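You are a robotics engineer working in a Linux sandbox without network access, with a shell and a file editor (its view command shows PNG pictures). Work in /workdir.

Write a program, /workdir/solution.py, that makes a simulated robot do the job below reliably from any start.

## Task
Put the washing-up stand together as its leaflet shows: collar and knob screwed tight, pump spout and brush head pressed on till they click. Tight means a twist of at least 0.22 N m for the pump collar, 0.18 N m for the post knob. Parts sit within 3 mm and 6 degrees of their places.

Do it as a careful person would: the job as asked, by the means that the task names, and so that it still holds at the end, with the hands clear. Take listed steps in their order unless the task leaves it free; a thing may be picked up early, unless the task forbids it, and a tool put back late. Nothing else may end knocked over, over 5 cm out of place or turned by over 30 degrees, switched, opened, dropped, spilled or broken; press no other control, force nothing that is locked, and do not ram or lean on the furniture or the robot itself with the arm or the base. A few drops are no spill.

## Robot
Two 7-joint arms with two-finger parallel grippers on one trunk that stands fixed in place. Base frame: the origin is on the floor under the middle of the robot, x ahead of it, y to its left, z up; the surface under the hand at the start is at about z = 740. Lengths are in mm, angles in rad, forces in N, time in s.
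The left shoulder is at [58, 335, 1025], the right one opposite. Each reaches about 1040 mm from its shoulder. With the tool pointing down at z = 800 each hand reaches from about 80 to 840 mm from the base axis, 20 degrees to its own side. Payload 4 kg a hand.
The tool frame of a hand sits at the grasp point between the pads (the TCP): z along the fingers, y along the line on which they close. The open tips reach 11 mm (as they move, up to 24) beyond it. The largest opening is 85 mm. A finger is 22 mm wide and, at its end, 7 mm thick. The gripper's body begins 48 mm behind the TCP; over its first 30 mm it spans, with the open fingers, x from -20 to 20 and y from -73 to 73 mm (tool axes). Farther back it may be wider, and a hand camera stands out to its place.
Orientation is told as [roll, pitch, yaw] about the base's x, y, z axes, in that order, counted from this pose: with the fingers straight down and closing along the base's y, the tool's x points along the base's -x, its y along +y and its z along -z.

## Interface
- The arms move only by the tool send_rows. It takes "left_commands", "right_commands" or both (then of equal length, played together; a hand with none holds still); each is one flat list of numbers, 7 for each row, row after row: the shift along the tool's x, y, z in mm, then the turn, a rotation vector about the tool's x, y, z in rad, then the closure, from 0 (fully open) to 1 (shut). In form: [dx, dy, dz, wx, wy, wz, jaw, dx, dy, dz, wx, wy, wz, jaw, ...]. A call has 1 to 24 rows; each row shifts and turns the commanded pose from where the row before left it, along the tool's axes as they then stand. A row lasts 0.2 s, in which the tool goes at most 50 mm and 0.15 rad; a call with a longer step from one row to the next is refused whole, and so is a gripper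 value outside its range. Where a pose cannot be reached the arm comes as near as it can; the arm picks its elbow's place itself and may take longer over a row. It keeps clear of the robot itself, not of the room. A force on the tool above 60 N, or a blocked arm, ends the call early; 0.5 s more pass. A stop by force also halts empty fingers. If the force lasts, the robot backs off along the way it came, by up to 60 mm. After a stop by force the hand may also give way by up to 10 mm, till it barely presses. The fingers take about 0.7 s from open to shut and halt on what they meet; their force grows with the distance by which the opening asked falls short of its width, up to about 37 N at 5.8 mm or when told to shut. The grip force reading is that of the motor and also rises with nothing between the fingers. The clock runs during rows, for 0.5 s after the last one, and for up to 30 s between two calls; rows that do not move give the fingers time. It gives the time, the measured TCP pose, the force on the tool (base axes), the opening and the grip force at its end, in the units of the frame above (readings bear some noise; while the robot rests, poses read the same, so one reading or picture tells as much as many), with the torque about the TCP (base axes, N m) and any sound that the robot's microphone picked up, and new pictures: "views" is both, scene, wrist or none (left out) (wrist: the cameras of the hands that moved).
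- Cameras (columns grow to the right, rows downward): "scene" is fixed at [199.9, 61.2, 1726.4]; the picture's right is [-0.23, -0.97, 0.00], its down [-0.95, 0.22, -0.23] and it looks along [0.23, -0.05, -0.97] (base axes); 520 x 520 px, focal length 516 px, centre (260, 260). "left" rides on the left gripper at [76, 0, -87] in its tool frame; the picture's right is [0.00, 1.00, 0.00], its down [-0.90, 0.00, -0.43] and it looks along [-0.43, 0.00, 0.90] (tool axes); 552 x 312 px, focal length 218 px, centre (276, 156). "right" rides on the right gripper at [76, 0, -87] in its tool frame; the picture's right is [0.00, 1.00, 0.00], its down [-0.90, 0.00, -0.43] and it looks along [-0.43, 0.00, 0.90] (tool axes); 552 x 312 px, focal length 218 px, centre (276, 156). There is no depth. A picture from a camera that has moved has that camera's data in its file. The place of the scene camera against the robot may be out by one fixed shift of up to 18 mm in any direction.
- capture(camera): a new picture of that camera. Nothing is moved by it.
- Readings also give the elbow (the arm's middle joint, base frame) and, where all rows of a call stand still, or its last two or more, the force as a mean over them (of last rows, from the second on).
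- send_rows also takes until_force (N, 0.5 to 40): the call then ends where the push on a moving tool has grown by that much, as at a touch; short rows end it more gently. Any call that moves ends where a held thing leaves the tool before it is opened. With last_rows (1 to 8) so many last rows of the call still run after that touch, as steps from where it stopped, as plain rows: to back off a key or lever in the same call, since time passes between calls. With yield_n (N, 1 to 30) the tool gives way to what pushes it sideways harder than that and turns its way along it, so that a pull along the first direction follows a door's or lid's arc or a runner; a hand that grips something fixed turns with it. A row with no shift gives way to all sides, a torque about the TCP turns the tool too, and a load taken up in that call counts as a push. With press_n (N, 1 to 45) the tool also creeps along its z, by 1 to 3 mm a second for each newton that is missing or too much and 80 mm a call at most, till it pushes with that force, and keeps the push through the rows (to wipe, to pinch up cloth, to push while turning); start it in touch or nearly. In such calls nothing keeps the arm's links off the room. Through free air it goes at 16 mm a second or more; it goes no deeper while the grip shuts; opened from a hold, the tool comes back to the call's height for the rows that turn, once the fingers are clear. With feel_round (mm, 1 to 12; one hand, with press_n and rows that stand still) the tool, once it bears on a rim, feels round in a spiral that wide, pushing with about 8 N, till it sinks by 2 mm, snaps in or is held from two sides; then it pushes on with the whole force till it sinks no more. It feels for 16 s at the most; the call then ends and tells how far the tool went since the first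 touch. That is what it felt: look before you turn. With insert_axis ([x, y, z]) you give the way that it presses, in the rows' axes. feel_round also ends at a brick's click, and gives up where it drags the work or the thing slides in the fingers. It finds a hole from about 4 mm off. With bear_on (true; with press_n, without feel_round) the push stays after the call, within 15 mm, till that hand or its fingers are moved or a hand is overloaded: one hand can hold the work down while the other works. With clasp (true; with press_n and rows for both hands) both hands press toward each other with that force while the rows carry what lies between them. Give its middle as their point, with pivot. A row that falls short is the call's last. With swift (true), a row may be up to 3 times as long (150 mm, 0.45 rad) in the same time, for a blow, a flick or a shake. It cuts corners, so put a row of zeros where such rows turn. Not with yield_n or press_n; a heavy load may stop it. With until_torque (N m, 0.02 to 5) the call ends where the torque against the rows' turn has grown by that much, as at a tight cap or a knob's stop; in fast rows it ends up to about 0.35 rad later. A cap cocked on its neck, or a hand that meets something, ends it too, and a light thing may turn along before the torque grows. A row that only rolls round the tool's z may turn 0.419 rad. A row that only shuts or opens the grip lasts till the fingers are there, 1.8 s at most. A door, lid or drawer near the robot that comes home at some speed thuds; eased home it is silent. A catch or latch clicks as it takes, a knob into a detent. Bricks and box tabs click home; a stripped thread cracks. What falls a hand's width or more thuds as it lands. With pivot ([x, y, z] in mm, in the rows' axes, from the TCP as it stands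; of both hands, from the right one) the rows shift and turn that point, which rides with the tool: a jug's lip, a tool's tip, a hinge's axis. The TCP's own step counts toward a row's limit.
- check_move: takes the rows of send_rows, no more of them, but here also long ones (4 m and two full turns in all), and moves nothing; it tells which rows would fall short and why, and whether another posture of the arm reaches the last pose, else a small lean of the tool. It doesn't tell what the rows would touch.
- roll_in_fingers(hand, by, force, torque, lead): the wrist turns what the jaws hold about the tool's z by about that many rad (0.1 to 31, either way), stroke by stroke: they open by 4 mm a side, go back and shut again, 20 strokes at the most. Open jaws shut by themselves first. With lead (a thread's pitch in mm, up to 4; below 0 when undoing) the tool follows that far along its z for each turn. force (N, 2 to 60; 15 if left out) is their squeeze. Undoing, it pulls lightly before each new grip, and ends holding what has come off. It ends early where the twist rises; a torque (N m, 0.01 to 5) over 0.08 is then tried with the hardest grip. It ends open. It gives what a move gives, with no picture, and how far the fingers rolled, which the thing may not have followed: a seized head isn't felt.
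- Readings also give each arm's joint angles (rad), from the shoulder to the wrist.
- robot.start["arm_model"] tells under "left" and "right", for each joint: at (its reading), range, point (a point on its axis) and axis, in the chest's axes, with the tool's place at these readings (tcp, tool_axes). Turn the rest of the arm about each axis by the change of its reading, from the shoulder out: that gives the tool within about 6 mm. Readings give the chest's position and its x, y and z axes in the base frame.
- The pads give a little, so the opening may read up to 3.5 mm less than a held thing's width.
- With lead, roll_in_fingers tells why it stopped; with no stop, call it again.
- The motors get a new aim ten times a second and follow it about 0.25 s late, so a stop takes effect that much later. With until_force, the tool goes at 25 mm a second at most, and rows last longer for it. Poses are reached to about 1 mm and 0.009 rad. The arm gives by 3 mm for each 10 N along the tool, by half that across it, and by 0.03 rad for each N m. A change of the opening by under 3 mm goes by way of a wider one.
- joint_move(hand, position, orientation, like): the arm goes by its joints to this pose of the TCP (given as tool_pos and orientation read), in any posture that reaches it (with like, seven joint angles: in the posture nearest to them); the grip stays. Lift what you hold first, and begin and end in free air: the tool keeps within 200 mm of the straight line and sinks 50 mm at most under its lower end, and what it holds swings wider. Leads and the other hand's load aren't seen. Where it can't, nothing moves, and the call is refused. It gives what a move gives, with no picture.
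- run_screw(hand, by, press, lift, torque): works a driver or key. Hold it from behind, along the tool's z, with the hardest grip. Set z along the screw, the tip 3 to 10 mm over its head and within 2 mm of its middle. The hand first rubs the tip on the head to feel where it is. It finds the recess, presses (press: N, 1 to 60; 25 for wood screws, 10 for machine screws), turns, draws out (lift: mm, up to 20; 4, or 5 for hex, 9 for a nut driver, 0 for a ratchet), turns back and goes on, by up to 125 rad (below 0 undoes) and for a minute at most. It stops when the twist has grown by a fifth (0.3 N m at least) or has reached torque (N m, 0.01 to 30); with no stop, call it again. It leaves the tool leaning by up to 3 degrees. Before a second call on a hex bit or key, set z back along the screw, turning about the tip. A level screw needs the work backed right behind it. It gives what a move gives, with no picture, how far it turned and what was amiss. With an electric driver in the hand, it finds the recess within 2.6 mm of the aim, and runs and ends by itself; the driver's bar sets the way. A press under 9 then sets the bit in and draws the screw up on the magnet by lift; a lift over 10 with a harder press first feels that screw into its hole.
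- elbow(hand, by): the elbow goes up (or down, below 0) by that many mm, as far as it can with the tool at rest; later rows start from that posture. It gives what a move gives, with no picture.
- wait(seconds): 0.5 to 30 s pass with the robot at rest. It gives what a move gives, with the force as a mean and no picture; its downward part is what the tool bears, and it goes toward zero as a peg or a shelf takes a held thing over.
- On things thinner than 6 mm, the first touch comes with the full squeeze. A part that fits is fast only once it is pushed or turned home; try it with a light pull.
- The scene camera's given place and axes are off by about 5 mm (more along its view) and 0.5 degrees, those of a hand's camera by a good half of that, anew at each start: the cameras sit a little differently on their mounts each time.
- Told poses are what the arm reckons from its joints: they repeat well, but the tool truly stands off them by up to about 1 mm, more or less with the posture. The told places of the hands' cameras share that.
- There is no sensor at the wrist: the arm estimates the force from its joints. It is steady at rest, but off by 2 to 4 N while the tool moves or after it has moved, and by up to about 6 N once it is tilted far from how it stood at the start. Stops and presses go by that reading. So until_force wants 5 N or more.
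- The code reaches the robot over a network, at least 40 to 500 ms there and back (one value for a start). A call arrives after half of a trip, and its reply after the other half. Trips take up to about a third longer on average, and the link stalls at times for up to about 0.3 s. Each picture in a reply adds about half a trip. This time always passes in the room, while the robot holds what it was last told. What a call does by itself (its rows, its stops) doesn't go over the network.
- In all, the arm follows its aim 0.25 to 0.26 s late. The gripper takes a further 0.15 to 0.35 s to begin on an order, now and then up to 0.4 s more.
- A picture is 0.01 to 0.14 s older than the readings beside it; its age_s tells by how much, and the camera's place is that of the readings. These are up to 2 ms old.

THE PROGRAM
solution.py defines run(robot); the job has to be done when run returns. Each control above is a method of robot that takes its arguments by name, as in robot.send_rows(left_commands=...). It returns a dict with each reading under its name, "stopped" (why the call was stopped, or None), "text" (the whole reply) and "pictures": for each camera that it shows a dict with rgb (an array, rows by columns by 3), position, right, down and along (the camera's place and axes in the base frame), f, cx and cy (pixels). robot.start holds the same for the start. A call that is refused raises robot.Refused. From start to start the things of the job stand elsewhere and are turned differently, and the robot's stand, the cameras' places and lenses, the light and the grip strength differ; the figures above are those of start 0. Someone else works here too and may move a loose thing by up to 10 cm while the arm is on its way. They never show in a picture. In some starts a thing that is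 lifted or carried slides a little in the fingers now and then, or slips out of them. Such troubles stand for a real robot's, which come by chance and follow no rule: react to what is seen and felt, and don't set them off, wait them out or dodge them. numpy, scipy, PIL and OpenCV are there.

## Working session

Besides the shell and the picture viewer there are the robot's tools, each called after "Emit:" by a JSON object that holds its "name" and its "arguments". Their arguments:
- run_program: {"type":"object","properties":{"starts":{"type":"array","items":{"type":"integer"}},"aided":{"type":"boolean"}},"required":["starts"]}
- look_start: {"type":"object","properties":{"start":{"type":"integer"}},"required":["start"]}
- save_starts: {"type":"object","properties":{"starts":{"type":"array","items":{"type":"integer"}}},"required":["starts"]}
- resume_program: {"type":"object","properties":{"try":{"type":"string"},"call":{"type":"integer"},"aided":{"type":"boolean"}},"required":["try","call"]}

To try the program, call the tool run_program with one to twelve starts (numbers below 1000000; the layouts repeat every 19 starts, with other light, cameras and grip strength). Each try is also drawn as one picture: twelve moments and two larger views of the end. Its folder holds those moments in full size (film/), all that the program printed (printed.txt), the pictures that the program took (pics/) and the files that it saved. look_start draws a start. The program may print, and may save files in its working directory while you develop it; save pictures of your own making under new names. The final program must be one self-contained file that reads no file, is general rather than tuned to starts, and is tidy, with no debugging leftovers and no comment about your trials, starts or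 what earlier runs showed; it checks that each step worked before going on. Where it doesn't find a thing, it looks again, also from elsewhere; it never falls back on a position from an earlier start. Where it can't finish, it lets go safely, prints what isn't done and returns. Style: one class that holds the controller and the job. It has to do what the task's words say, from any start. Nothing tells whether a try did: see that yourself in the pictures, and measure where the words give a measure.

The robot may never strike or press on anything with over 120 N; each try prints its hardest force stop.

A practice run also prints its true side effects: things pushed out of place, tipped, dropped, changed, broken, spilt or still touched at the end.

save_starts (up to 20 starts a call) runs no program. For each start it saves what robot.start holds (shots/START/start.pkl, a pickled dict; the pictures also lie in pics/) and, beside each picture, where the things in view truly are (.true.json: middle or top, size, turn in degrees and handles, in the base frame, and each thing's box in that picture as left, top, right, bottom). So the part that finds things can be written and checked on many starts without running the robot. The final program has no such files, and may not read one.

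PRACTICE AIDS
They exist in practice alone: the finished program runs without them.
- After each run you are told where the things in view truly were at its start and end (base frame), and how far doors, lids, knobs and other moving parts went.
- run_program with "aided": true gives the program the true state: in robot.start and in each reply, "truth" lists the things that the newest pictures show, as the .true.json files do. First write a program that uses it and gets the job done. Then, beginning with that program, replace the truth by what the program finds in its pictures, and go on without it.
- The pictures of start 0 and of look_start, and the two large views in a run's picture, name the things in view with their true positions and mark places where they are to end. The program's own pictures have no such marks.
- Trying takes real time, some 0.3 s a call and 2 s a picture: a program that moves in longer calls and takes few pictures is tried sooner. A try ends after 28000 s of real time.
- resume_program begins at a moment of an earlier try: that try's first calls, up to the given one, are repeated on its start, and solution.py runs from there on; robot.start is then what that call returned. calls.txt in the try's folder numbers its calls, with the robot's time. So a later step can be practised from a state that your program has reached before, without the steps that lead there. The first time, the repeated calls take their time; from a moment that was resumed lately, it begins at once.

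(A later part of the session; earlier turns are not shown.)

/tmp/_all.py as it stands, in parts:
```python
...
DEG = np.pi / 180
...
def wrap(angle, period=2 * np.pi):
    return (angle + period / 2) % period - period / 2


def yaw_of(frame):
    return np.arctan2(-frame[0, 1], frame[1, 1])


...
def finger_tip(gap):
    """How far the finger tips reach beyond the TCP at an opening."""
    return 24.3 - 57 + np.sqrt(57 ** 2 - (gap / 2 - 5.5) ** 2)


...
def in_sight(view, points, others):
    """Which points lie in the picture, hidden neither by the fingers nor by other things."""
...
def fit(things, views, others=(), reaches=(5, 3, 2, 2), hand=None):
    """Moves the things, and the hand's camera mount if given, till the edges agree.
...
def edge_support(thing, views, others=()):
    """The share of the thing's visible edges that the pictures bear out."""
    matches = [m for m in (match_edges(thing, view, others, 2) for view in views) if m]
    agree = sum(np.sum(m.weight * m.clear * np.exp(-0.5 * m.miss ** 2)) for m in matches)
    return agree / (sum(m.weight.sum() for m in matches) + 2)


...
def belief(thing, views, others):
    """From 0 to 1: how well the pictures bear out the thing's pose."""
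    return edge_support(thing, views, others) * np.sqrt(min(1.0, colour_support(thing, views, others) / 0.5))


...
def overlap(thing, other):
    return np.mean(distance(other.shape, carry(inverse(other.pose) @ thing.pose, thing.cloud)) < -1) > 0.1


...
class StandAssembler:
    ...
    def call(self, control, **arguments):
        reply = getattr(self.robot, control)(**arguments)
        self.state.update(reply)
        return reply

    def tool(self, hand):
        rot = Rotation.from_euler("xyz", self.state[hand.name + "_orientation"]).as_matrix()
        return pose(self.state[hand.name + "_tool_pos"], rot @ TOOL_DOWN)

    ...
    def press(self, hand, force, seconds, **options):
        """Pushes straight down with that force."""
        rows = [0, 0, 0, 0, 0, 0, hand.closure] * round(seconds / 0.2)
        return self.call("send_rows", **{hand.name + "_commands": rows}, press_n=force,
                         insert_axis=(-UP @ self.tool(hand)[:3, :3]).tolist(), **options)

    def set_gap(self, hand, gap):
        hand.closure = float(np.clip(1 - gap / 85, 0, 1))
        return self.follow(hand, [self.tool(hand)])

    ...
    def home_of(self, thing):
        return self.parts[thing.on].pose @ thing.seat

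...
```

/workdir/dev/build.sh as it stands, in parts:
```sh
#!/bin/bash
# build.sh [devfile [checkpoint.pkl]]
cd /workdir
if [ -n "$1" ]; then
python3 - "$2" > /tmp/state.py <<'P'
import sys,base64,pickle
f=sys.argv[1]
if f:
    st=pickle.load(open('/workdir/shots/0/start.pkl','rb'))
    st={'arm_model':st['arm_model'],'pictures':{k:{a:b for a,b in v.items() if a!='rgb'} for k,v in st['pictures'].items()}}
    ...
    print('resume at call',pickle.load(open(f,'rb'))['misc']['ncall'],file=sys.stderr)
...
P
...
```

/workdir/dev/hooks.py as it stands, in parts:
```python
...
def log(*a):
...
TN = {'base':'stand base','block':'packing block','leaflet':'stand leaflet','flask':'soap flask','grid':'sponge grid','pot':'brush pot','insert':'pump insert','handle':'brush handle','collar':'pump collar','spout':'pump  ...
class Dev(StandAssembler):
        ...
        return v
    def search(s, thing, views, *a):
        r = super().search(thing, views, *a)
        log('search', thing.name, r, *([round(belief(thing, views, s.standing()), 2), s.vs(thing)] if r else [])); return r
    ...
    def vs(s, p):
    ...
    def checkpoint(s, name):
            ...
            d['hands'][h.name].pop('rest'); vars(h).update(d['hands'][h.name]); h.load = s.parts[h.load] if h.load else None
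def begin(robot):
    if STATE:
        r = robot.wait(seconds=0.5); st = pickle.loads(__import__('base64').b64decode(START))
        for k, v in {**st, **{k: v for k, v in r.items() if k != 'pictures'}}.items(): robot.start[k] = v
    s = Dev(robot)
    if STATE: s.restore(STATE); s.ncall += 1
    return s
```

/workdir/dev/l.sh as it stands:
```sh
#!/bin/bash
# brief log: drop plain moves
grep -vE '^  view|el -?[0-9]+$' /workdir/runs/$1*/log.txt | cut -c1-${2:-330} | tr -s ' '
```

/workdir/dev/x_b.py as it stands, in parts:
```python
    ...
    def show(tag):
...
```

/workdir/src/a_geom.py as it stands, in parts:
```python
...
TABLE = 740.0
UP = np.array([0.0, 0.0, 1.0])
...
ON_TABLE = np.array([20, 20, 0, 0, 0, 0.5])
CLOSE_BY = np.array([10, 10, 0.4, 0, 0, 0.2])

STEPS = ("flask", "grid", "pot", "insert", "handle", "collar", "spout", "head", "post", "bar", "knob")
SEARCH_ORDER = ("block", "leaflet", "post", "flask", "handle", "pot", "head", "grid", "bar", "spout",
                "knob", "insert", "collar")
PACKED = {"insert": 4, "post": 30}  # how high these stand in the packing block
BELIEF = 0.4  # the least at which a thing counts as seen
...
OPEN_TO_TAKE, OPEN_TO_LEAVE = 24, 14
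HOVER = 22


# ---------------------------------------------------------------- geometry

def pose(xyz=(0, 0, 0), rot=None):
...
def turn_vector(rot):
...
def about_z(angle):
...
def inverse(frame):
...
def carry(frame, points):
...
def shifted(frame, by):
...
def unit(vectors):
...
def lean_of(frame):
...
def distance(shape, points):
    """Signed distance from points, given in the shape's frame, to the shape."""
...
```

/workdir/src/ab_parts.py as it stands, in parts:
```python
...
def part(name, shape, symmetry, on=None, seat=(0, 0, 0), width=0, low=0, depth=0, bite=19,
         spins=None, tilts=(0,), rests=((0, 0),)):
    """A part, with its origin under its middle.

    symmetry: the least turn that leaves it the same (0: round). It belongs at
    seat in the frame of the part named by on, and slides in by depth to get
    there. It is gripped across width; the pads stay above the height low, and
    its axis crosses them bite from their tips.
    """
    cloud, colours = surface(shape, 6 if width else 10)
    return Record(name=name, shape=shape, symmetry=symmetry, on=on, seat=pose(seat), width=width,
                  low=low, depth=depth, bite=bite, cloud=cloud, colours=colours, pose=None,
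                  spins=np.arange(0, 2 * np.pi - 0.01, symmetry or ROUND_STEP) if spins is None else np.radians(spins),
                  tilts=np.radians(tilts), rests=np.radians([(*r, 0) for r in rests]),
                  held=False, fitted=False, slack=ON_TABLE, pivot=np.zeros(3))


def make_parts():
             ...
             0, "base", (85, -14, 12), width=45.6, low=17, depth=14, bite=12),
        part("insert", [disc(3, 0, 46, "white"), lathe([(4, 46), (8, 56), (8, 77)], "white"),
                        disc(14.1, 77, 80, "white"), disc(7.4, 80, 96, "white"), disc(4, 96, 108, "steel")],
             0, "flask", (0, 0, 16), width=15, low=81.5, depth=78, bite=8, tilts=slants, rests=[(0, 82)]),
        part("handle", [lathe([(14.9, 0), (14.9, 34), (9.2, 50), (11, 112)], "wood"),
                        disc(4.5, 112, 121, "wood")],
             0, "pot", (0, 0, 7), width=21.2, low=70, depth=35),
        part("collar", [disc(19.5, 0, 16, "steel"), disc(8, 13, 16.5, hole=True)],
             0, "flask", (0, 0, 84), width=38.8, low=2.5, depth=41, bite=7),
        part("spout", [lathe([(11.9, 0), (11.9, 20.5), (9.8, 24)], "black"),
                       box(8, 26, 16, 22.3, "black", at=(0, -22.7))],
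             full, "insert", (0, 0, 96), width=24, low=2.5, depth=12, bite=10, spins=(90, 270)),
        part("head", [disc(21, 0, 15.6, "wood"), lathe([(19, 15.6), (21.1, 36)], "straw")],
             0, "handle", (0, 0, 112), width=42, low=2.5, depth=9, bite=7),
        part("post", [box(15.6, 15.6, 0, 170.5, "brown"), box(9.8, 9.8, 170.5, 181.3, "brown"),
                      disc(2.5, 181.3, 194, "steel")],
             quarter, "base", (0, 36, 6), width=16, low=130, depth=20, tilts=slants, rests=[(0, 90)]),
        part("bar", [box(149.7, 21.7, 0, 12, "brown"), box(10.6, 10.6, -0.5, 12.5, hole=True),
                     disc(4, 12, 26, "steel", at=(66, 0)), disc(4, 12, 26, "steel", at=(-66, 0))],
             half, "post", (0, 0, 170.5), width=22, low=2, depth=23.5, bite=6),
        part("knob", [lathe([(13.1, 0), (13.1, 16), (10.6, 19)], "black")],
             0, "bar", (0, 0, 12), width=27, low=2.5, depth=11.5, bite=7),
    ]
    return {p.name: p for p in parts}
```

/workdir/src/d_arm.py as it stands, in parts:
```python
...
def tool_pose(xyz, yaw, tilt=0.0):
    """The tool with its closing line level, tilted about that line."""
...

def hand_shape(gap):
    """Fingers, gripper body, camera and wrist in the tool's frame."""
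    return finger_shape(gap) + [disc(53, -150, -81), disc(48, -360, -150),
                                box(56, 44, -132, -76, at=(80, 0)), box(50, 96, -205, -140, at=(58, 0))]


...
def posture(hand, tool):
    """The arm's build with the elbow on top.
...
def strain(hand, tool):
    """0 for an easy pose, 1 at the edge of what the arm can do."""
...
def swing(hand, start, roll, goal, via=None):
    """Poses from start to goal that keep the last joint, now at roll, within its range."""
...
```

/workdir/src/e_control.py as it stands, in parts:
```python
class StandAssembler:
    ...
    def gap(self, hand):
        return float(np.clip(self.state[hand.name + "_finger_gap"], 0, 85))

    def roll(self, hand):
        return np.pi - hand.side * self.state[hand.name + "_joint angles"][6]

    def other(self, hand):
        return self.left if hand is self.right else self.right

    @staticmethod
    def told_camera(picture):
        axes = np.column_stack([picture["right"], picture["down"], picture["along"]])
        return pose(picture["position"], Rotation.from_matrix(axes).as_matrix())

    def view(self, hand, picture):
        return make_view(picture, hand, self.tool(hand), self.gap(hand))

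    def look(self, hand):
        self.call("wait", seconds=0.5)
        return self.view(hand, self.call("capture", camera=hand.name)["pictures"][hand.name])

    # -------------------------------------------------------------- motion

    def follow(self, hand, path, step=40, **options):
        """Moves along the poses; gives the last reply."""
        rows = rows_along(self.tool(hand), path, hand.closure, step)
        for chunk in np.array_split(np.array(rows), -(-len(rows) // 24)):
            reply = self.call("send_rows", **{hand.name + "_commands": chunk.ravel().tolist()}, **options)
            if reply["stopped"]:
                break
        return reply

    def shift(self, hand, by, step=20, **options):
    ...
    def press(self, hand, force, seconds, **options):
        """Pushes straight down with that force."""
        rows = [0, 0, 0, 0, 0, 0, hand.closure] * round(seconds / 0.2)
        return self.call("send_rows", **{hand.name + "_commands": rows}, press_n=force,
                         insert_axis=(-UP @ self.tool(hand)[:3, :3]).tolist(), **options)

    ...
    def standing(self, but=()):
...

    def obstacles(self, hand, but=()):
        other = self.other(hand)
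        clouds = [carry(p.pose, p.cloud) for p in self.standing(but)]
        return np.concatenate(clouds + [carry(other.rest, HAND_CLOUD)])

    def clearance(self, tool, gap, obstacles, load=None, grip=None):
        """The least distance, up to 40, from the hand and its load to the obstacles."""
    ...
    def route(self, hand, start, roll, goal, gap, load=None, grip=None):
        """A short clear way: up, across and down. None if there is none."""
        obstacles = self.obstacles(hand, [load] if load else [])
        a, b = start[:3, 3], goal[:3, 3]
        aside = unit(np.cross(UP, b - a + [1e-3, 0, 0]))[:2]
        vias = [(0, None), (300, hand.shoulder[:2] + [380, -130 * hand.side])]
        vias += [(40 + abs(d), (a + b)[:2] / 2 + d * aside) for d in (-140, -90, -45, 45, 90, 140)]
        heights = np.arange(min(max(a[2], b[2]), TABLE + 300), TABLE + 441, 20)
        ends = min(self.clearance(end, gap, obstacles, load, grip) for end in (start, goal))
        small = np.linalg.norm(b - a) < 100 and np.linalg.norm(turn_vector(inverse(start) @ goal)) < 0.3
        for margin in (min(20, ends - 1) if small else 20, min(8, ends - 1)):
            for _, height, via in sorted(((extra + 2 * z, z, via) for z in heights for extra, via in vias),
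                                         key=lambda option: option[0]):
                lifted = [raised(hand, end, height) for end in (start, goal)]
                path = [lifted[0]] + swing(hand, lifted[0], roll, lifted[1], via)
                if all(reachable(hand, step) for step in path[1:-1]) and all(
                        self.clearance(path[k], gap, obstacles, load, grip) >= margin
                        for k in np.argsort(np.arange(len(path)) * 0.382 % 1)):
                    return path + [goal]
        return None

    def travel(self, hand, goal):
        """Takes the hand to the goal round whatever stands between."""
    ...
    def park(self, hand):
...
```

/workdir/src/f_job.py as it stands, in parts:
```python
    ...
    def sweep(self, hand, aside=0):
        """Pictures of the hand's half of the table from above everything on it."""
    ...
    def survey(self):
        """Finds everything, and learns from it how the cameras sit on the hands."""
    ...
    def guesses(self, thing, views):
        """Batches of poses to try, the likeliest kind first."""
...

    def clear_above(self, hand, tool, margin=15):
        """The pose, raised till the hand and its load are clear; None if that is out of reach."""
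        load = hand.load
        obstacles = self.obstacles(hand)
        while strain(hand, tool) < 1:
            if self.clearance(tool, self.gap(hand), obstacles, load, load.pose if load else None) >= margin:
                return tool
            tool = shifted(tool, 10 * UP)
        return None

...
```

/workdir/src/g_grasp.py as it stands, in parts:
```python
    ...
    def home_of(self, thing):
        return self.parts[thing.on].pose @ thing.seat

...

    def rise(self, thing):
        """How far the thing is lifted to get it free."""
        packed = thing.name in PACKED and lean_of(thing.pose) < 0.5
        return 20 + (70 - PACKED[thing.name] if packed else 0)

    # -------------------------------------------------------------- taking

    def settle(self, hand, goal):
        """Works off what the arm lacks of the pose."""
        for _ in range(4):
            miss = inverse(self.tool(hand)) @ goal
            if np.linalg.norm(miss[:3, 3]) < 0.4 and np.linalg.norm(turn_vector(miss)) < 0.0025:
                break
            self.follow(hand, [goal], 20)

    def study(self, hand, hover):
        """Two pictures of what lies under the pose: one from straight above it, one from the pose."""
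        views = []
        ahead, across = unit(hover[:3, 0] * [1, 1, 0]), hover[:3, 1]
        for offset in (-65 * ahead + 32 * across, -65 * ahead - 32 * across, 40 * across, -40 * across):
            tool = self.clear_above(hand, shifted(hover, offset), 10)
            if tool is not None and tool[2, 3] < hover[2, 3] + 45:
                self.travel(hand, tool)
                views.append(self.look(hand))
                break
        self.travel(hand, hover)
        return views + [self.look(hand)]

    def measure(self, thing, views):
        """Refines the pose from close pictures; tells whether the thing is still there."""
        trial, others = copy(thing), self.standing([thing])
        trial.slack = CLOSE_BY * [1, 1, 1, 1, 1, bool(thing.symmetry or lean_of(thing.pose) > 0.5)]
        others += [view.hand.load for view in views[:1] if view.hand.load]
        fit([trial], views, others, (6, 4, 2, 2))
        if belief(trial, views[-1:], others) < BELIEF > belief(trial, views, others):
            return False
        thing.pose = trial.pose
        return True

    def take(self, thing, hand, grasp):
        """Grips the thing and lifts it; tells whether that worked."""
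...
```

View /workdir/pics/m.png

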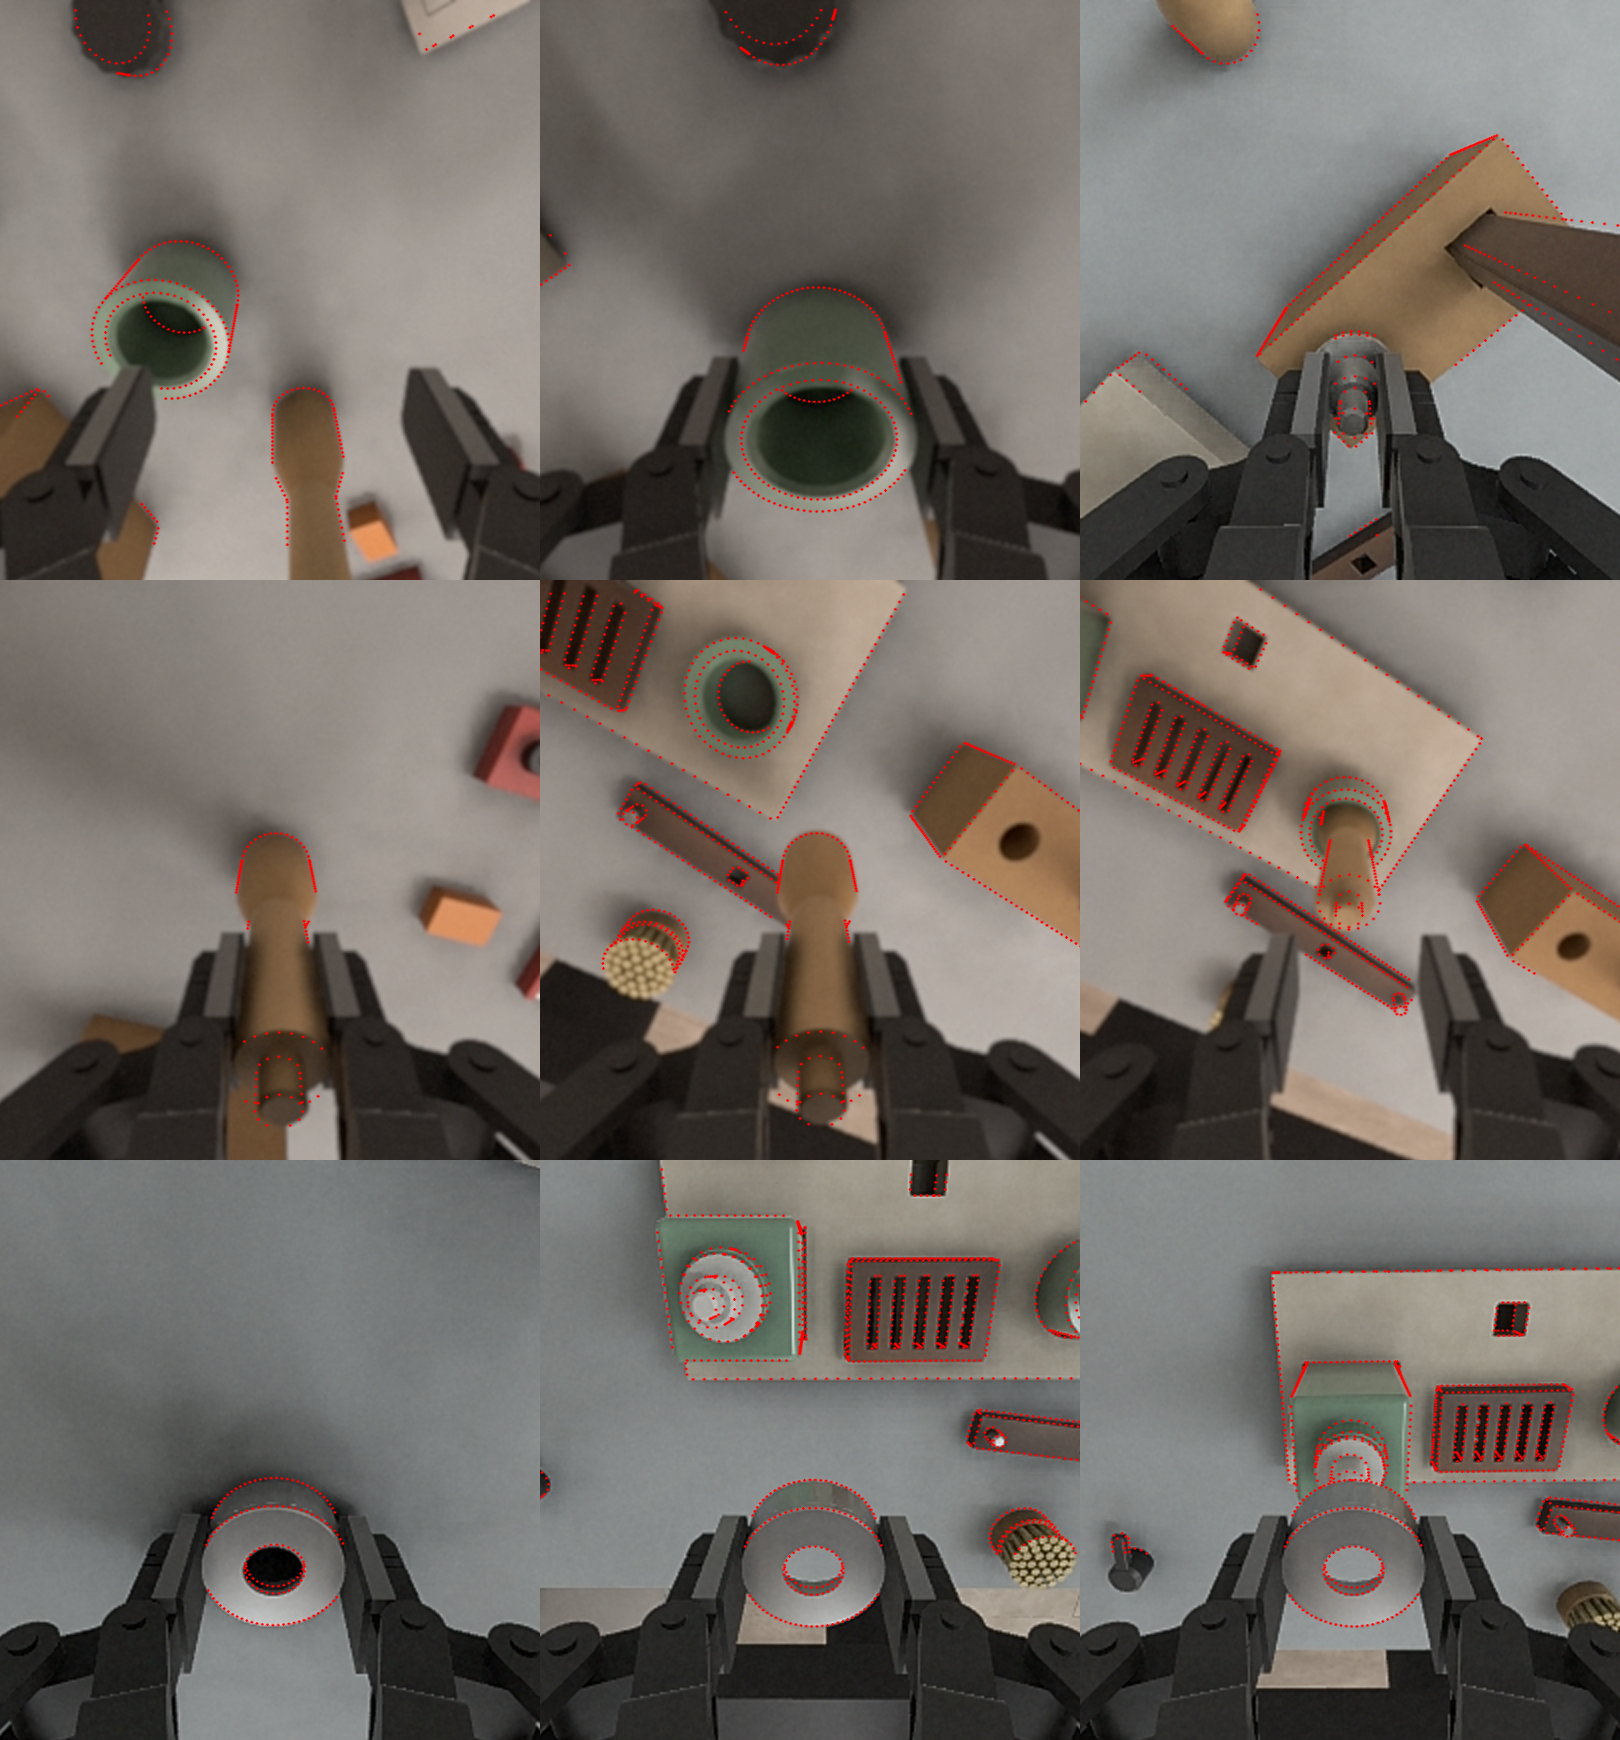

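```bash
cd /workdir
cat > dev/x_c.py <<'E'
def run(robot):
    s = begin(robot)
    try:
        h = s.left; p = s.parts['collar']
        left = lambda: log('left', (s.tool(h) @ p.pose)[:3, 3] - s.home_of(p)[:3, 3])
        def tr():
            s.call('capture', camera='left'); log('@', *[(s.T[n]['centre'], s.T[n]['yaw']) for n in ('pump collar', 'soap flask', 'stand base')])
        s.press(h, 7, 4); left()
        s.press(h, 8, 1, feel_round=2); left(); tr()
        r = s.call('roll_in_fingers', hand='left', by=30, force=20, torque=0.25, lead=2.5); left(); tr()
        s.set_gap(h, 0); y0 = yaw_of(s.tool(h))
        for sg, n in ((1, 30), (-1, 16)):
            out = []
            for k in range(n):
                r = s.call('send_rows', left_commands=[0, 0, 0, 0, 0, sg * 0.025, 1])
                out.append(f"{wrap(y0 - yaw_of(s.tool(h))) / DEG:.0f}:{r['left_torque'][2]}")
                if k % 8 == 7 or k == n - 1: log('@', *out); out = []; tr()
    except Exception: log(traceback.format_exc()); print('EXC')
E
dev/build.sh dev/x_c.py runs/015_start19/cp_collar_on.pkl
```

```text
1095 solution.py
resume at call 264
```

Emit:
{"name": "resume_program", "arguments": {"try": "015_start19", "call": 264, "aided": true}}

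```text
start 19: the program ran to its end; ended at 651 s after 59 calls; force stops 0; side effects: wu collar is still touched; picture: runs/017_start19/film.png
truly, at the start (base frame, mm): stand base middle [516.0, 54.0, 753.0], turned -90.0 degrees; soap flask middle [506.0, 309.0, 787.0], turned 169.0 degrees; pump insert middle [516.0, -165.0, 798.0], turned -91.0 degrees; sponge grid middle [385.0, 175.0, 748.0], turned -154.0 degrees; brush pot middle [626.0, -131.0, 761.0], turned 124.0 degrees; brush handle middle [644.0, -211.0, 801.0], turned -10.0 degrees; square post middle [515.0, -221.0, 867.0], turned -91.0 degrees; cloth bar middle [411.0, -69.0, 753.0], turned -97.0 degrees; pump collar middle [622.0, 328.0, 748.0], turned -6.0 degrees; pump spout middle [391.0, 299.0, 752.0], turned 85.0 degrees; brush head middle [337.0, -44.0, 758.0], turned 32.0 degrees; post knob middle [661.0, -44.0, 749.0], turned -98.0 degrees; packing block middle [516.0, -193.0, 775.0], turned -91.0 degrees; link piece middle [645.0, -295.0, 747.0], turned -90.0 degrees
truly, at the end (base frame, mm): stand base middle [516.0, 53.0, 753.0], turned -90.0 degrees; soap flask middle [501.0, 139.0, 801.0], turned -180.0 degrees; pump insert middle [499.0, 138.0, 824.0], turned -66.0 degrees; sponge grid middle [492.0, 53.0, 768.0], turned -89.0 degrees; brush pot middle [503.0, -32.0, 773.0], turned 105.0 degrees; brush handle middle [503.0, -32.0, 820.0], turned 5.0 degrees; square post middle [515.0, -221.0, 867.0], turned -91.0 degrees; cloth bar middle [411.0, -69.0, 753.0], turned -97.0 degrees; pump collar middle [497.0, 139.0, 846.0], turned 101.0 degrees; pump spout middle [391.0, 299.0, 752.0], turned 85.0 degrees; brush head middle [337.0, -44.0, 758.0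], turned 32.0 degrees; post knob middle [661.0, -44.0, 749.0], turned -98.0 degrees; stand leaflet middle [829.0, 121.0, 873.0], turned -87.0 degrees; packing block middle [516.0, -193.0, 775.0], turned -91.0 degrees
```

```bash
cd /workdir; dev/l.sh 017
```

```text
left [ 2.55 -0.95 13.73]
 #267 538s l 5r press_n=8 feel_round=2 | 506.9 137.8 871.6 | 0.0 0.1 -178.3 F -3 3 9 Tz -0.03 g 38.9 el 243 the left tool went since the first touch: [0.1, -0.1, -0.2]
left [ 3.24 -1.26 11.13]
@ ([506.0, 138.0, 852.0], -19.0) ([505.0, 138.0, 799.0], -180.0) ([516.0, 53.0, 753.0], -90.0)
 #269 605s roll_in_fingers l by=30 force=20 torque=0.25 lead=2.5 | 503.8 139.2 867.3 | -0.1 -0.2 -48.3 F 0 1 3 Tz 0.06 g 58.0 el 391 fingers rolled: 16.581 strokes: 6
left [ 0.72 -0.26 6.83]
@ ([504.0, 138.0, 845.0], 111.0) ([504.0, 138.0, 799.0], 179.0) ([516.0, 53.0, 753.0], -90.0)
@ 2:0.08 3:0.14 4:0.17 6:0.23 7:0.17 9:0.06 10:-0.04 11:-0.05
@ ([504.0, 138.0, 845.0], 100.0) ([504.0, 138.0, 799.0], 179.0) ([516.0, 53.0, 753.0], -90.0)
@ 13:0.0 14:0.08 16:-0.06 17:0.08 19:0.02 20:0.08 21:0.04 23:0.02
@ ([504.0, 138.0, 845.0], 88.0) ([504.0, 138.0, 799.0], 179.0) ([516.0, 53.0, 753.0], -90.0)
@ 24:0.17 26:0.04 27:-0.05 29:0.03 30:0.03 30:0.02 31:0.08 31:0.04
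@ ([503.0, 139.0, 845.0], 80.0) ([503.0, 139.0, 799.0], 179.0) ([516.0, 53.0, 753.0], -90.0)
@ 31:0.04 31:0.13 32:0.12 32:0.03 32:0.18 32:0.2
@ ([498.0, 139.0, 846.0], 79.0) ([501.0, 139.0, 800.0], -180.0) ([516.0, 53.0, 753.0], -90.0)
@ 32:0.09 30:0.07 29:0.04 27:-0.02 26:0.04 25:0.03 23:0.06 22:0.03
@ ([497.0, 139.0, 846.0], 90.0) ([501.0, 139.0, 801.0], -180.0) ([516.0, 53.0, 753.0], -90.0)
@ 20:0.04 19:0.03 17:0.02 16:-0.01 14:0.02 13:0.01 11:-0.06 10:0.01
@ ([497.0, 139.0, 846.0], 101.0) ([501.0, 139.0, 801.0], -180.0) ([516.0, 53.0, 753.0], -90.0)
```

```bash
cd /workdir
python3 - <<'E'
p='/workdir/src/f_job.py'; s=open(p).read()
a=s.index("    def search("); b=s.index("    def clear_above(")
s=s[:a]+'''    def packed(self, thing):
        block = self.parts["block"]
        return (thing.name in PACKED and block.pose is not None
                and distance(block.shape, carry(inverse(block.pose), thing.pose[:3, 3] + 10 * UP)) < 0)

    def riders(self, thing):
        """What goes along when the thing is moved."""
        return [p for p in self.standing()
                if thing is self.base and p.fitted or thing.name == "block" and self.packed(p)]

    def search(self, thing, views, least=BELIEF):
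        """Seeks the thing anywhere in the pictures; tells whether it is there."""
        riders = [(p, inverse(thing.pose) @ p.pose) for p in self.riders(thing)]
        others = self.standing([thing] + [p for p, _ in riders])
        screens = others + [p for p, _ in riders] + self.loads(views)
        best, trial = Record(belief=least, pose=thing.pose), copy(thing)
        for batch in self.guesses(thing, views):
            for trial.pose in batch:
                if any(overlap(trial, o) for o in others if not (o.name == "block" and self.packed(trial))):
                    continue
                for rider, offset in riders:
                    rider.pose = trial.pose @ offset
                fit([trial], views, screens, (5, 3, 2) if thing.width else (9, 5, 3, 2))
                score = belief(trial, views, screens)
                if score > best.belief:
                    best = Record(belief=score, pose=trial.pose)
            if best.belief > BELIEF + 0.25:
                break
        thing.pose = best.pose
        for rider, offset in riders:
            rider.pose = thing.pose @ offset
        return best.belief > least

    def find_again(self, thing, hand):
        """Looks for a thing that has left its place: near that place first, then everywhere."""
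        views = []
        for offset in ((-70, 0), (20, 70), (20, -70)):
            place = np.clip(thing.pose[:2, 3] + offset, (300, -330), (590, 330))
            tool = tool_pose((*place, TABLE + 280), np.pi)
            if strain(hand, tool) < 1:
                self.travel(hand, self.clear_above(hand, tool, tool))
                views.append(self.look(hand))
        for helper in (hand, self.other(hand), None):
            if views and self.search(thing, views, BELIEF + (0.1 if helper else 0)):
                return
            if helper:
                views += self.sweep(helper)
        raise RuntimeError(f"the {thing.name} is not to be seen")

    def notice_changes(self, hand, views):
        """Seeks loose things that are plainly gone from their places; tells whether there were any."""
        screens = self.standing() + self.loads(views)
        gone = []
        for thing in self.standing():
            if thing.name != "leaflet" and not (thing.fitted or self.packed(thing)):
                trial = copy(thing)
                whole = [view for view in views if np.mean(in_sight(
                    view, carry(thing.pose, thing.cloud), [o for o in screens if o is not thing])) > 0.7]
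                fit([trial], whole, screens, (5, 3))
                if whole and belief(trial, whole, screens) < BELIEF - 0.1:
                    gone.append(thing)
        for thing in gone:
            self.find_again(thing, hand)
        return bool(gone)

    def clear_above(self, hand, tool, otherwise=None):
        """The pose, raised till the hand and its load are clear, as long as that is within reach."""
        load, obstacles = hand.load, self.obstacles(hand)
        while strain(hand, tool) < 1:
            if self.clearance(tool, self.gap(hand), obstacles, load, load.pose if load else None) >= 12:
                return tool
            tool = shifted(tool, 10 * UP)
        return otherwise

    def calibrate(self, hand):
        """Refines the camera's place on the hand from close views of the base, taken from all round."""
        for _ in range(3):
            views = []
            for along, swivel in ((-1, -1.7), (1, -0.6), (-1, 0.6), (1, 1.7)):
                spot = carry(self.base.pose, (30 * along, 0, 90))
                heading = posture(hand, tool_pose(spot, 0)).heading
                tool = self.clear_above(hand, tool_pose(spot, heading + np.pi + swivel))
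                if tool is not None:
                    self.travel(hand, tool)
                    views.append(self.look(hand))
            trial, rough = copy(self.base), hand.mount
            fit([trial], views, self.standing(), (4, 3, 2, 2), hand)
            steady = all(edge_support(trial, [view], self.standing()) > 0.65 for view in views)
            if steady and len(views) >= 3:
                self.base.pose = trial.pose
                return
            hand.mount = rough
            if steady:
                return
            self.find_again(self.base, hand)
'''
open(p,'w').write(s)

p='/workdir/src/e_control.py'; s=open(p).read()
s=s.replace('''            reply = self.call("send_rows", **{hand.name + "_commands": chunk.ravel().tolist()}, **options)''','''            reply = self.send(hand, chunk.ravel().tolist(), **options)''')
s=s.replace('''        return self.call("send_rows", **{hand.name + "_commands": rows}, press_n=force,
                         insert_axis=(-UP @ self.tool(hand)[:3, :3]).tolist(), **options)''','''        down = -UP @ self.tool(hand)[:3, :3]
        return self.send(hand, rows, press_n=force, insert_axis=down.tolist(), **options)

    def ease_off(self, hand):
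        """Takes the spring out of the arm after a push."""
        push = self.state[hand.name + "_force"][2]
        if push > 3:
            self.shift(hand, ARM_GIVE * (push - 2) * UP, 3)''')
s=s.replace('''    def follow(self''','''    def send(self, hand, rows, **options):
        """Plays the rows; raises LookupError if the load has left the fingers."""
        reply = self.call("send_rows", **{hand.name + "_commands": rows}, **options)
        if hand.load and reply["stopped"] and not options:
            self.call("wait", seconds=0.7)
        if hand.load and self.gap(hand) < 3:
            raise LookupError(self.unload(hand).name)
        return reply

    def unload(self, hand):
        thing = hand.load
        thing.pose, thing.held, hand.load = self.tool(hand) @ thing.pose, False, None
        return thing

    def follow(self''')
s=s.replace('''    def obstacles(self''','''    @staticmethod
    def loads(views):
        hand = views[-1].hand
        return [hand.load] if hand.load and all(view.hand is hand for view in views) else []

    def obstacles(self''')
s=s.replace('''        heights = np.arange(min(max(a[2], b[2]), TABLE + 300), TABLE + 441, 20)
''','''        lowest = TABLE + (170 if load is None and np.linalg.norm((b - a)[:2]) > 100 else 0)
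        heights = np.arange(np.clip(max(a[2], b[2]), lowest, TABLE + 300), TABLE + 441, 20)
''')
open(p,'w').write(s)
p='/workdir/src/a_geom.py'; s=open(p).read()
s=s.replace("HOVER = 22\n","HOVER = 22\nARM_GIVE = 0.3  # mm for each N along the tool\nLIGHT_PUSH = 8\nSTROKE = 2.4\n")
s=s.replace("CLOSE_BY = np.array([10, 10, 0.4, 0, 0, 0.2])\n","""CLOSE_BY = np.array([10, 10, 0.4, 0, 0, 0.2])
LEANING = np.array([10, 10, 0.4, 0.03, 0.03, 0.2])
ANYHOW = np.array([10, 10, 10, 0.05, 0.05, 0.2])
GRIPPED = np.array([1, 0.5, 0, 0, 0, 0])
SLID = np.array([5, 0.3, 5, 0, 0.1, 0])
""")
open(p,'w').write(s)

p='/workdir/src/g_grasp.py'; s=open(p).read()
a=s.index("    def rise(")
s=s[:a]+'''    def rise(self, thing):
        """How far the thing is lifted to get it free."""
        if self.packed(thing):
            return 70 - PACKED[thing.name] + HOVER
        offset = thing.pose[:3, 3] - self.home_of(thing)[:3, 3]
        return HOVER + (max(0, thing.depth - offset[2]) if np.hypot(*offset[:2]) < 15 else 0)

    # -------------------------------------------------------------- taking

    def study(self, hand, hover):
        """Two pictures of what lies under the pose: one from straight above it, one from the pose."""
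        views = []
        ahead, across = unit(hover[:3, 0] * [1, 1, 0]), hover[:3, 1]
        for offset in (-65 * ahead + 32 * across, -65 * ahead - 32 * across, 40 * across, -40 * across):
            tool = self.clear_above(hand, shifted(hover, offset))
            if tool is not None and tool[2, 3] < hover[2, 3] + 45:
                self.travel(hand, tool)
                views.append(self.look(hand))
                break
        self.travel(hand, hover)
        return views + [self.look(hand)]

    def measure(self, thing, views, slack=CLOSE_BY):
        """Refines the pose from close pictures; tells whether the thing is still there."""
        trial, others = copy(thing), self.standing([thing]) + self.loads(views)
        trial.slack = slack * [1, 1, 1, 1, 1, bool(thing.symmetry or lean_of(thing.pose) > 0.5)]
        fit([trial], views, others, (7, 4, 2, 2))
        if belief(trial, views, others) < BELIEF:
            return False
        for rider in self.riders(thing):
            rider.pose = trial.pose @ inverse(thing.pose) @ rider.pose
        thing.pose = trial.pose
        return True

    def take(self, thing, hand, grasp):
        """Grips the thing and lifts it; tells whether that worked."""
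        opening = min(85, thing.width + OPEN_TO_TAKE)
        back = clear_of(thing, inverse(grasp))
        slack = LEANING if thing.pose[2, 3] > TABLE + 3 and lean_of(thing.pose) < 0.5 else CLOSE_BY
        self.set_gap(hand, opening)
        views = self.study(hand, thing.pose @ grasp @ back)
        if self.notice_changes(hand, views):
            return False
        if not self.measure(thing, views, slack):
            raise LookupError(thing.name)
        tool = thing.pose @ grasp
        if not self.follow(hand, [tool @ back, tool], 5, until_force=9)["stopped"]:
            self.set_gap(hand, 0)
            view = self.look(hand)
            if abs(self.gap(hand) - thing.width) < 4 and self.measure(thing, [view], slack * [1, 1, 0, 1, 1, 1]):
                rise = self.rise(thing)
                thing.pose, thing.held, hand.load = inverse(view.tool) @ thing.pose, True, thing
                self.shift(hand, rise * UP, 10)
                return True
            self.set_gap(hand, opening)
        self.follow(hand, [tool @ back], 10)
        return False

    def check_grip(self, hand, views):
        """Measures anew how the load sits between the fingers."""
        load = hand.load
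        slid, firm = copy(load), copy(load)
        slid.pivot = firm.pivot = carry(inverse(load.pose), (0, 0, finger_tip(load.width) - load.bite))
        slid.slack = SLID
        firm.slack = GRIPPED + (load.low > 50) * np.array([0, 0, 0, 0.01, 0.02, 0])
        fit([slid], views, (), (9, 5, 3, 2))
        fit([firm], views, (), (3, 2))
        load.pose = slid.pose if edge_support(slid, views) > edge_support(firm, views) + 0.08 else firm.pose

    def release(self, hand):
        """Opens the fingers and draws them off the load."""
        self.ease_off(hand)
        back = clear_of(hand.load, hand.load.pose)
        self.set_gap(hand, self.unload(hand).width + OPEN_TO_LEAVE)
        self.follow(hand, [self.tool(hand) @ back], 12)
'''
open(p,'w').write(s)
p='/workdir/src/d_arm.py'; s=open(p).read()
s=s.replace('''def hand_shape(gap):''','''def clear_of(thing, grip):
    """The step back along the tool that takes the fingers clear of a thing at grip."""
    return pose((0, 0, carry(grip, thing.cloud)[:, 2].min() - finger_tip(thing.width) - HOVER))


def hand_shape(gap):''')
open(p,'w').write(s)
E
cat > src/h_fit.py <<'E'

    # ------------------------------------------------------------- fitting

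    def standing_proud(self, hand):
        """How far the load stands above its place."""
        return (self.tool(hand) @ hand.load.pose)[2, 3] - self.home_of(hand.load)[2, 3]

    def aim(self, hand, turned, height):
        """The tool's pose that holds the load so high above its place."""
        return shifted(self.home_of(hand.load) @ turned, height * UP) @ inverse(hand.load.pose)

    def line_up(self, hand, turned):
        """Brings the load to just above the mouth of its place."""
        thing = hand.load
        host = self.parts[thing.on]
        for _ in range(4):
            views = self.study(hand, self.aim(hand, turned, thing.depth + HOVER))
            self.check_grip(hand, views)
            if self.notice_changes(hand, views):
                continue
            if not self.measure(host, views, LEANING if host.low > 50 else CLOSE_BY):
                self.find_again(self.base, hand)
                continue
            for height in (8, 2.5):
                self.follow(hand, [self.aim(hand, turned, thing.depth + height)], 6)
            return
        raise RuntimeError(f"the place for the {thing.name} is not to be made out")

    def sink(self, hand, till):
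        """Lowers the load with a light push, feeling round where it catches; tells whether it got there."""
        catches = 0
        while catches < 2:
            before = self.standing_proud(hand)
            self.press(hand, LIGHT_PUSH, np.clip((before - till) / 7 + 1.2, 1.2, 3))
            if self.standing_proud(hand) > max(till, before - 6):
                before = self.standing_proud(hand)
                self.press(hand, LIGHT_PUSH, 1, feel_round=3)
                catches += 1 if self.standing_proud(hand) < before - 1.5 else 2
            if self.standing_proud(hand) <= till:
                return True
        return False

    def seat(self, hand, turned):
        """Slides the load into its place as far as it goes with a light push."""
        thing = hand.load
        for _ in range(4):
            self.line_up(hand, turned)
            if thing.depth > 50:
                self.follow(hand, [self.aim(hand, turned, 32)], 5, until_force=9)
            if self.sink(hand, thing.loose + 2):
                return
            self.ease_off(hand)
            self.shift(hand, (thing.depth + HOVER - self.standing_proud(hand)) * UP, 8)
        raise RuntimeError(f"the {thing.name} does not go into its place")

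    def click(self, hand):
        """Presses the load on, harder each time, till it clicks."""
        for force in (18, 26, 34, 42):
            heard = "click" in self.press(hand, force, 2)["text"]
            if heard:
                break
        self.release(hand)
        return heard

    def screw(self, hand):
        """Turns the load down its thread, stroke by stroke, till it is tight."""
        self.ease_off(hand)
        grip = hand.load.pose
        thing = self.unload(hand)
        axis = (self.home_of(thing) @ inverse(grip))[:3, 3]
        heading = posture(hand, self.tool(hand)).heading
        tight = False
        for _ in range(24):
            reply = self.call("roll_in_fingers", hand=hand.name, by=STROKE, force=20, lead=thing.lead,
                              torque=thing.twist)
            tight = "torque asked" in str(reply["stopped"])
            hand.closure = 1 - self.gap(hand) / 85
            if tight:
                break
            start = tool_pose((*axis[:2], max(axis[2], self.tool(hand)[2, 3])), heading + np.pi + STROKE / 2)
            self.follow(hand, swing(hand, self.tool(hand), self.roll(hand), start))
        self.after_screw(hand, thing)
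        thing.pose = self.home_of(thing)
        self.follow(hand, [self.tool(hand) @ clear_of(thing, grip)], 12)
        return tight

    def in_place(self, thing, hand):
        """Looks at the thing from two sides; tells whether it sits where it belongs."""
        host = self.parts[thing.on]
        views = self.study(hand, self.tool(hand))
        self.measure(host, views)
        if not self.measure(thing, views, ANYHOW):
            raise LookupError(thing.name)
        offset = inverse(self.home_of(thing)) @ thing.pose
        askew = abs(wrap(yaw_of(offset), thing.symmetry)) if thing.symmetry else 0
        return np.linalg.norm(offset[:3, 3]) < 3 and max(askew, lean_of(offset)) < 6 * DEG

    def mount(self, thing):
        """Fetches one part and fixes it in its place."""
        for _ in range(6):
            plan = self.plan(thing, self.home_of(thing), thing.symmetry)
            if plan is None:
                raise RuntimeError(f"neither hand can bring the {thing.name} to its place")
            hand = plan.hand
            try:
                if not self.take(thing, hand, plan.grasp):
                    continue
                self.seat(hand, plan.turn)
                if thing.twist:
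                    fast = self.screw(hand)
                elif thing.loose:
                    fast = self.click(hand)
                else:
                    fast = self.release(hand) is None
                if self.in_place(thing, hand) and fast:
                    thing.fitted = True
                    return
            except LookupError:
                self.find_again(thing, hand)
        raise RuntimeError(f"the {thing.name} does not stay in its place")
E
python3 - <<'E'
p='/workdir/src/ab_parts.py'; s=open(p).read()
s=s.replace("rests=((0, 0),)):","rests=((0, 0),), loose=0, lead=0, twist=0):").replace("held=False, fitted=False,","loose=loose, lead=lead, twist=twist, held=False, fitted=False,")
s=s.replace("depth=41, bite=7)","depth=41, bite=7, loose=8.5, lead=3, twist=0.35)")
s=s.replace("depth=11.5, bite=7)","depth=11.5, bite=7, loose=8, lead=2, twist=0.32)")
s=s.replace("depth=12, bite=10,","depth=12, bite=10, loose=8,").replace("depth=9, bite=7)","depth=9, bite=7, loose=5.5)")
open(p,'w').write(s)
p='/workdir/src/g_grasp.py'; s=open(p).read()
s=s.replace('''        return self.parts[thing.on].pose @ thing.seat''','''        """The thing's place in the stand, upright."""
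        home = self.parts[thing.on].pose @ thing.seat
        return pose(home[:3, 3], about_z(yaw_of(self.base.pose)))''')
open(p,'w').write(s)
p='/workdir/dev/hooks.py'; s=open(p).read()
s=s.replace("def begin(robot):",'''    def plan(s, thing, *a):
        r = super().plan(thing, *a)
        log('plan', thing.name, r and (r.hand.name, round(float(r.cost), 1), 'tilt', round(float(180 - lean_of(r.grasp) / DEG)))); return r
    def check_grip(s, hand, views):
        load = hand.load; p0 = load.pose; t = copy(load); t.slack = SLID; t.pivot = carry(inverse(load.pose), (0, 0, finger_tip(load.width) - load.bite))
        fit([t], views, (), (9, 5, 3, 2)); e0 = edge_support(load, views); r = super().check_grip(hand, views)
        f = lambda q: f'{q.pose[:3, 3] - p0[:3, 3]} {turn_vector(q.pose @ inverse(p0))[1] / DEG:.1f} {edge_support(q, views):.2f}'
        log('grip', load.name, [v.index for v in views], f'{e0:.2f} slid', f(t), 'used', f(load)); return r
    def press(s, hand, *a, **k):
        r = super().press(hand, *a, **k)
        if hand.load and hand.load.on: log('press', hand.load.name, np.round(a, 1), k, 'left', (s.tool(hand) @ hand.load.pose)[:3, 3] - s.home_of(hand.load)[:3, 3], 'F', r[hand.name + '_force'])
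        return r
    def find_again(s, thing, hand):
        log('FIND AGAIN', thing.name, s.vs(thing)); return super().find_again(thing, hand)
    def calibrate(s, h):
        m = h.mount; super().calibrate(h); log('calib', h.name, h.mount[:3, 3] - m[:3, 3], turn_vector(inverse(m) @ h.mount) / DEG)
    def in_place(s, thing, hand):
        r = super().in_place(thing, hand); o = inverse(s.home_of(thing)) @ thing.pose
        log('in_place', thing.name, r, o[:3, 3], round(lean_of(o) / DEG, 1)); return r
def begin(robot):''')
open(p,'w').write(s)
E
cat > dev/x_a.py <<'E'
class X(Dev):
    def after_screw(s, h, p):
        def tr():
            s.call('capture', camera=h.name); log('@', *[(s.T[n]['centre'], s.T[n]['yaw']) for n in (TN[p.name], TN[p.on], 'stand base')])
        tr()
        for q in (0.35, 0.5, 0.7) + ((1.0, 1.5) if p.name == 'knob' else ()):
            r = s.call('roll_in_fingers', hand=h.name, by=0.4, force=20, lead=p.lead, torque=q); tr()
            if abs(wrap(np.radians(s.T['stand base']['yaw']) - yaw_of(s.base.pose))) > 2 * DEG: break
        h.closure = 1 - s.gap(h) / 85
    def in_place(s, thing, hand): super().in_place(thing, hand); return True
    def click(s, hand): super().click(hand); return True
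    def seat(s, hand, turned):
        s.line_up(hand, turned)
        if hand.load.depth > 50: s.follow(hand, [s.aim(hand, turned, 32)], 5, until_force=9)
        ok = s.sink(hand, hand.load.loose + 2); log('sink', ok)
        if hand.load.loose or not ok: s.look(hand); log('@', s.T[TN[hand.load.name]], s.T[TN[hand.load.on]])
        if not ok and not hand.load.loose:
            s.ease_off(hand); s.shift(hand, (hand.load.depth + HOVER - s.standing_proud(hand)) * UP, 8); super().seat(hand, turned)
def run(robot):
    s = X(robot)
    try:
        s.survey()
        for h in (s.right, s.left): s.calibrate(h)
        for n in STEPS:
            s.mount(s.parts[n]); s.checkpoint(n)
        s.park(s.left); s.park(s.right)
    except Exception: log(traceback.format_exc()); print('EXC')
E
dev/build.sh dev/x_a.py
```

```text
1347 solution.py
```

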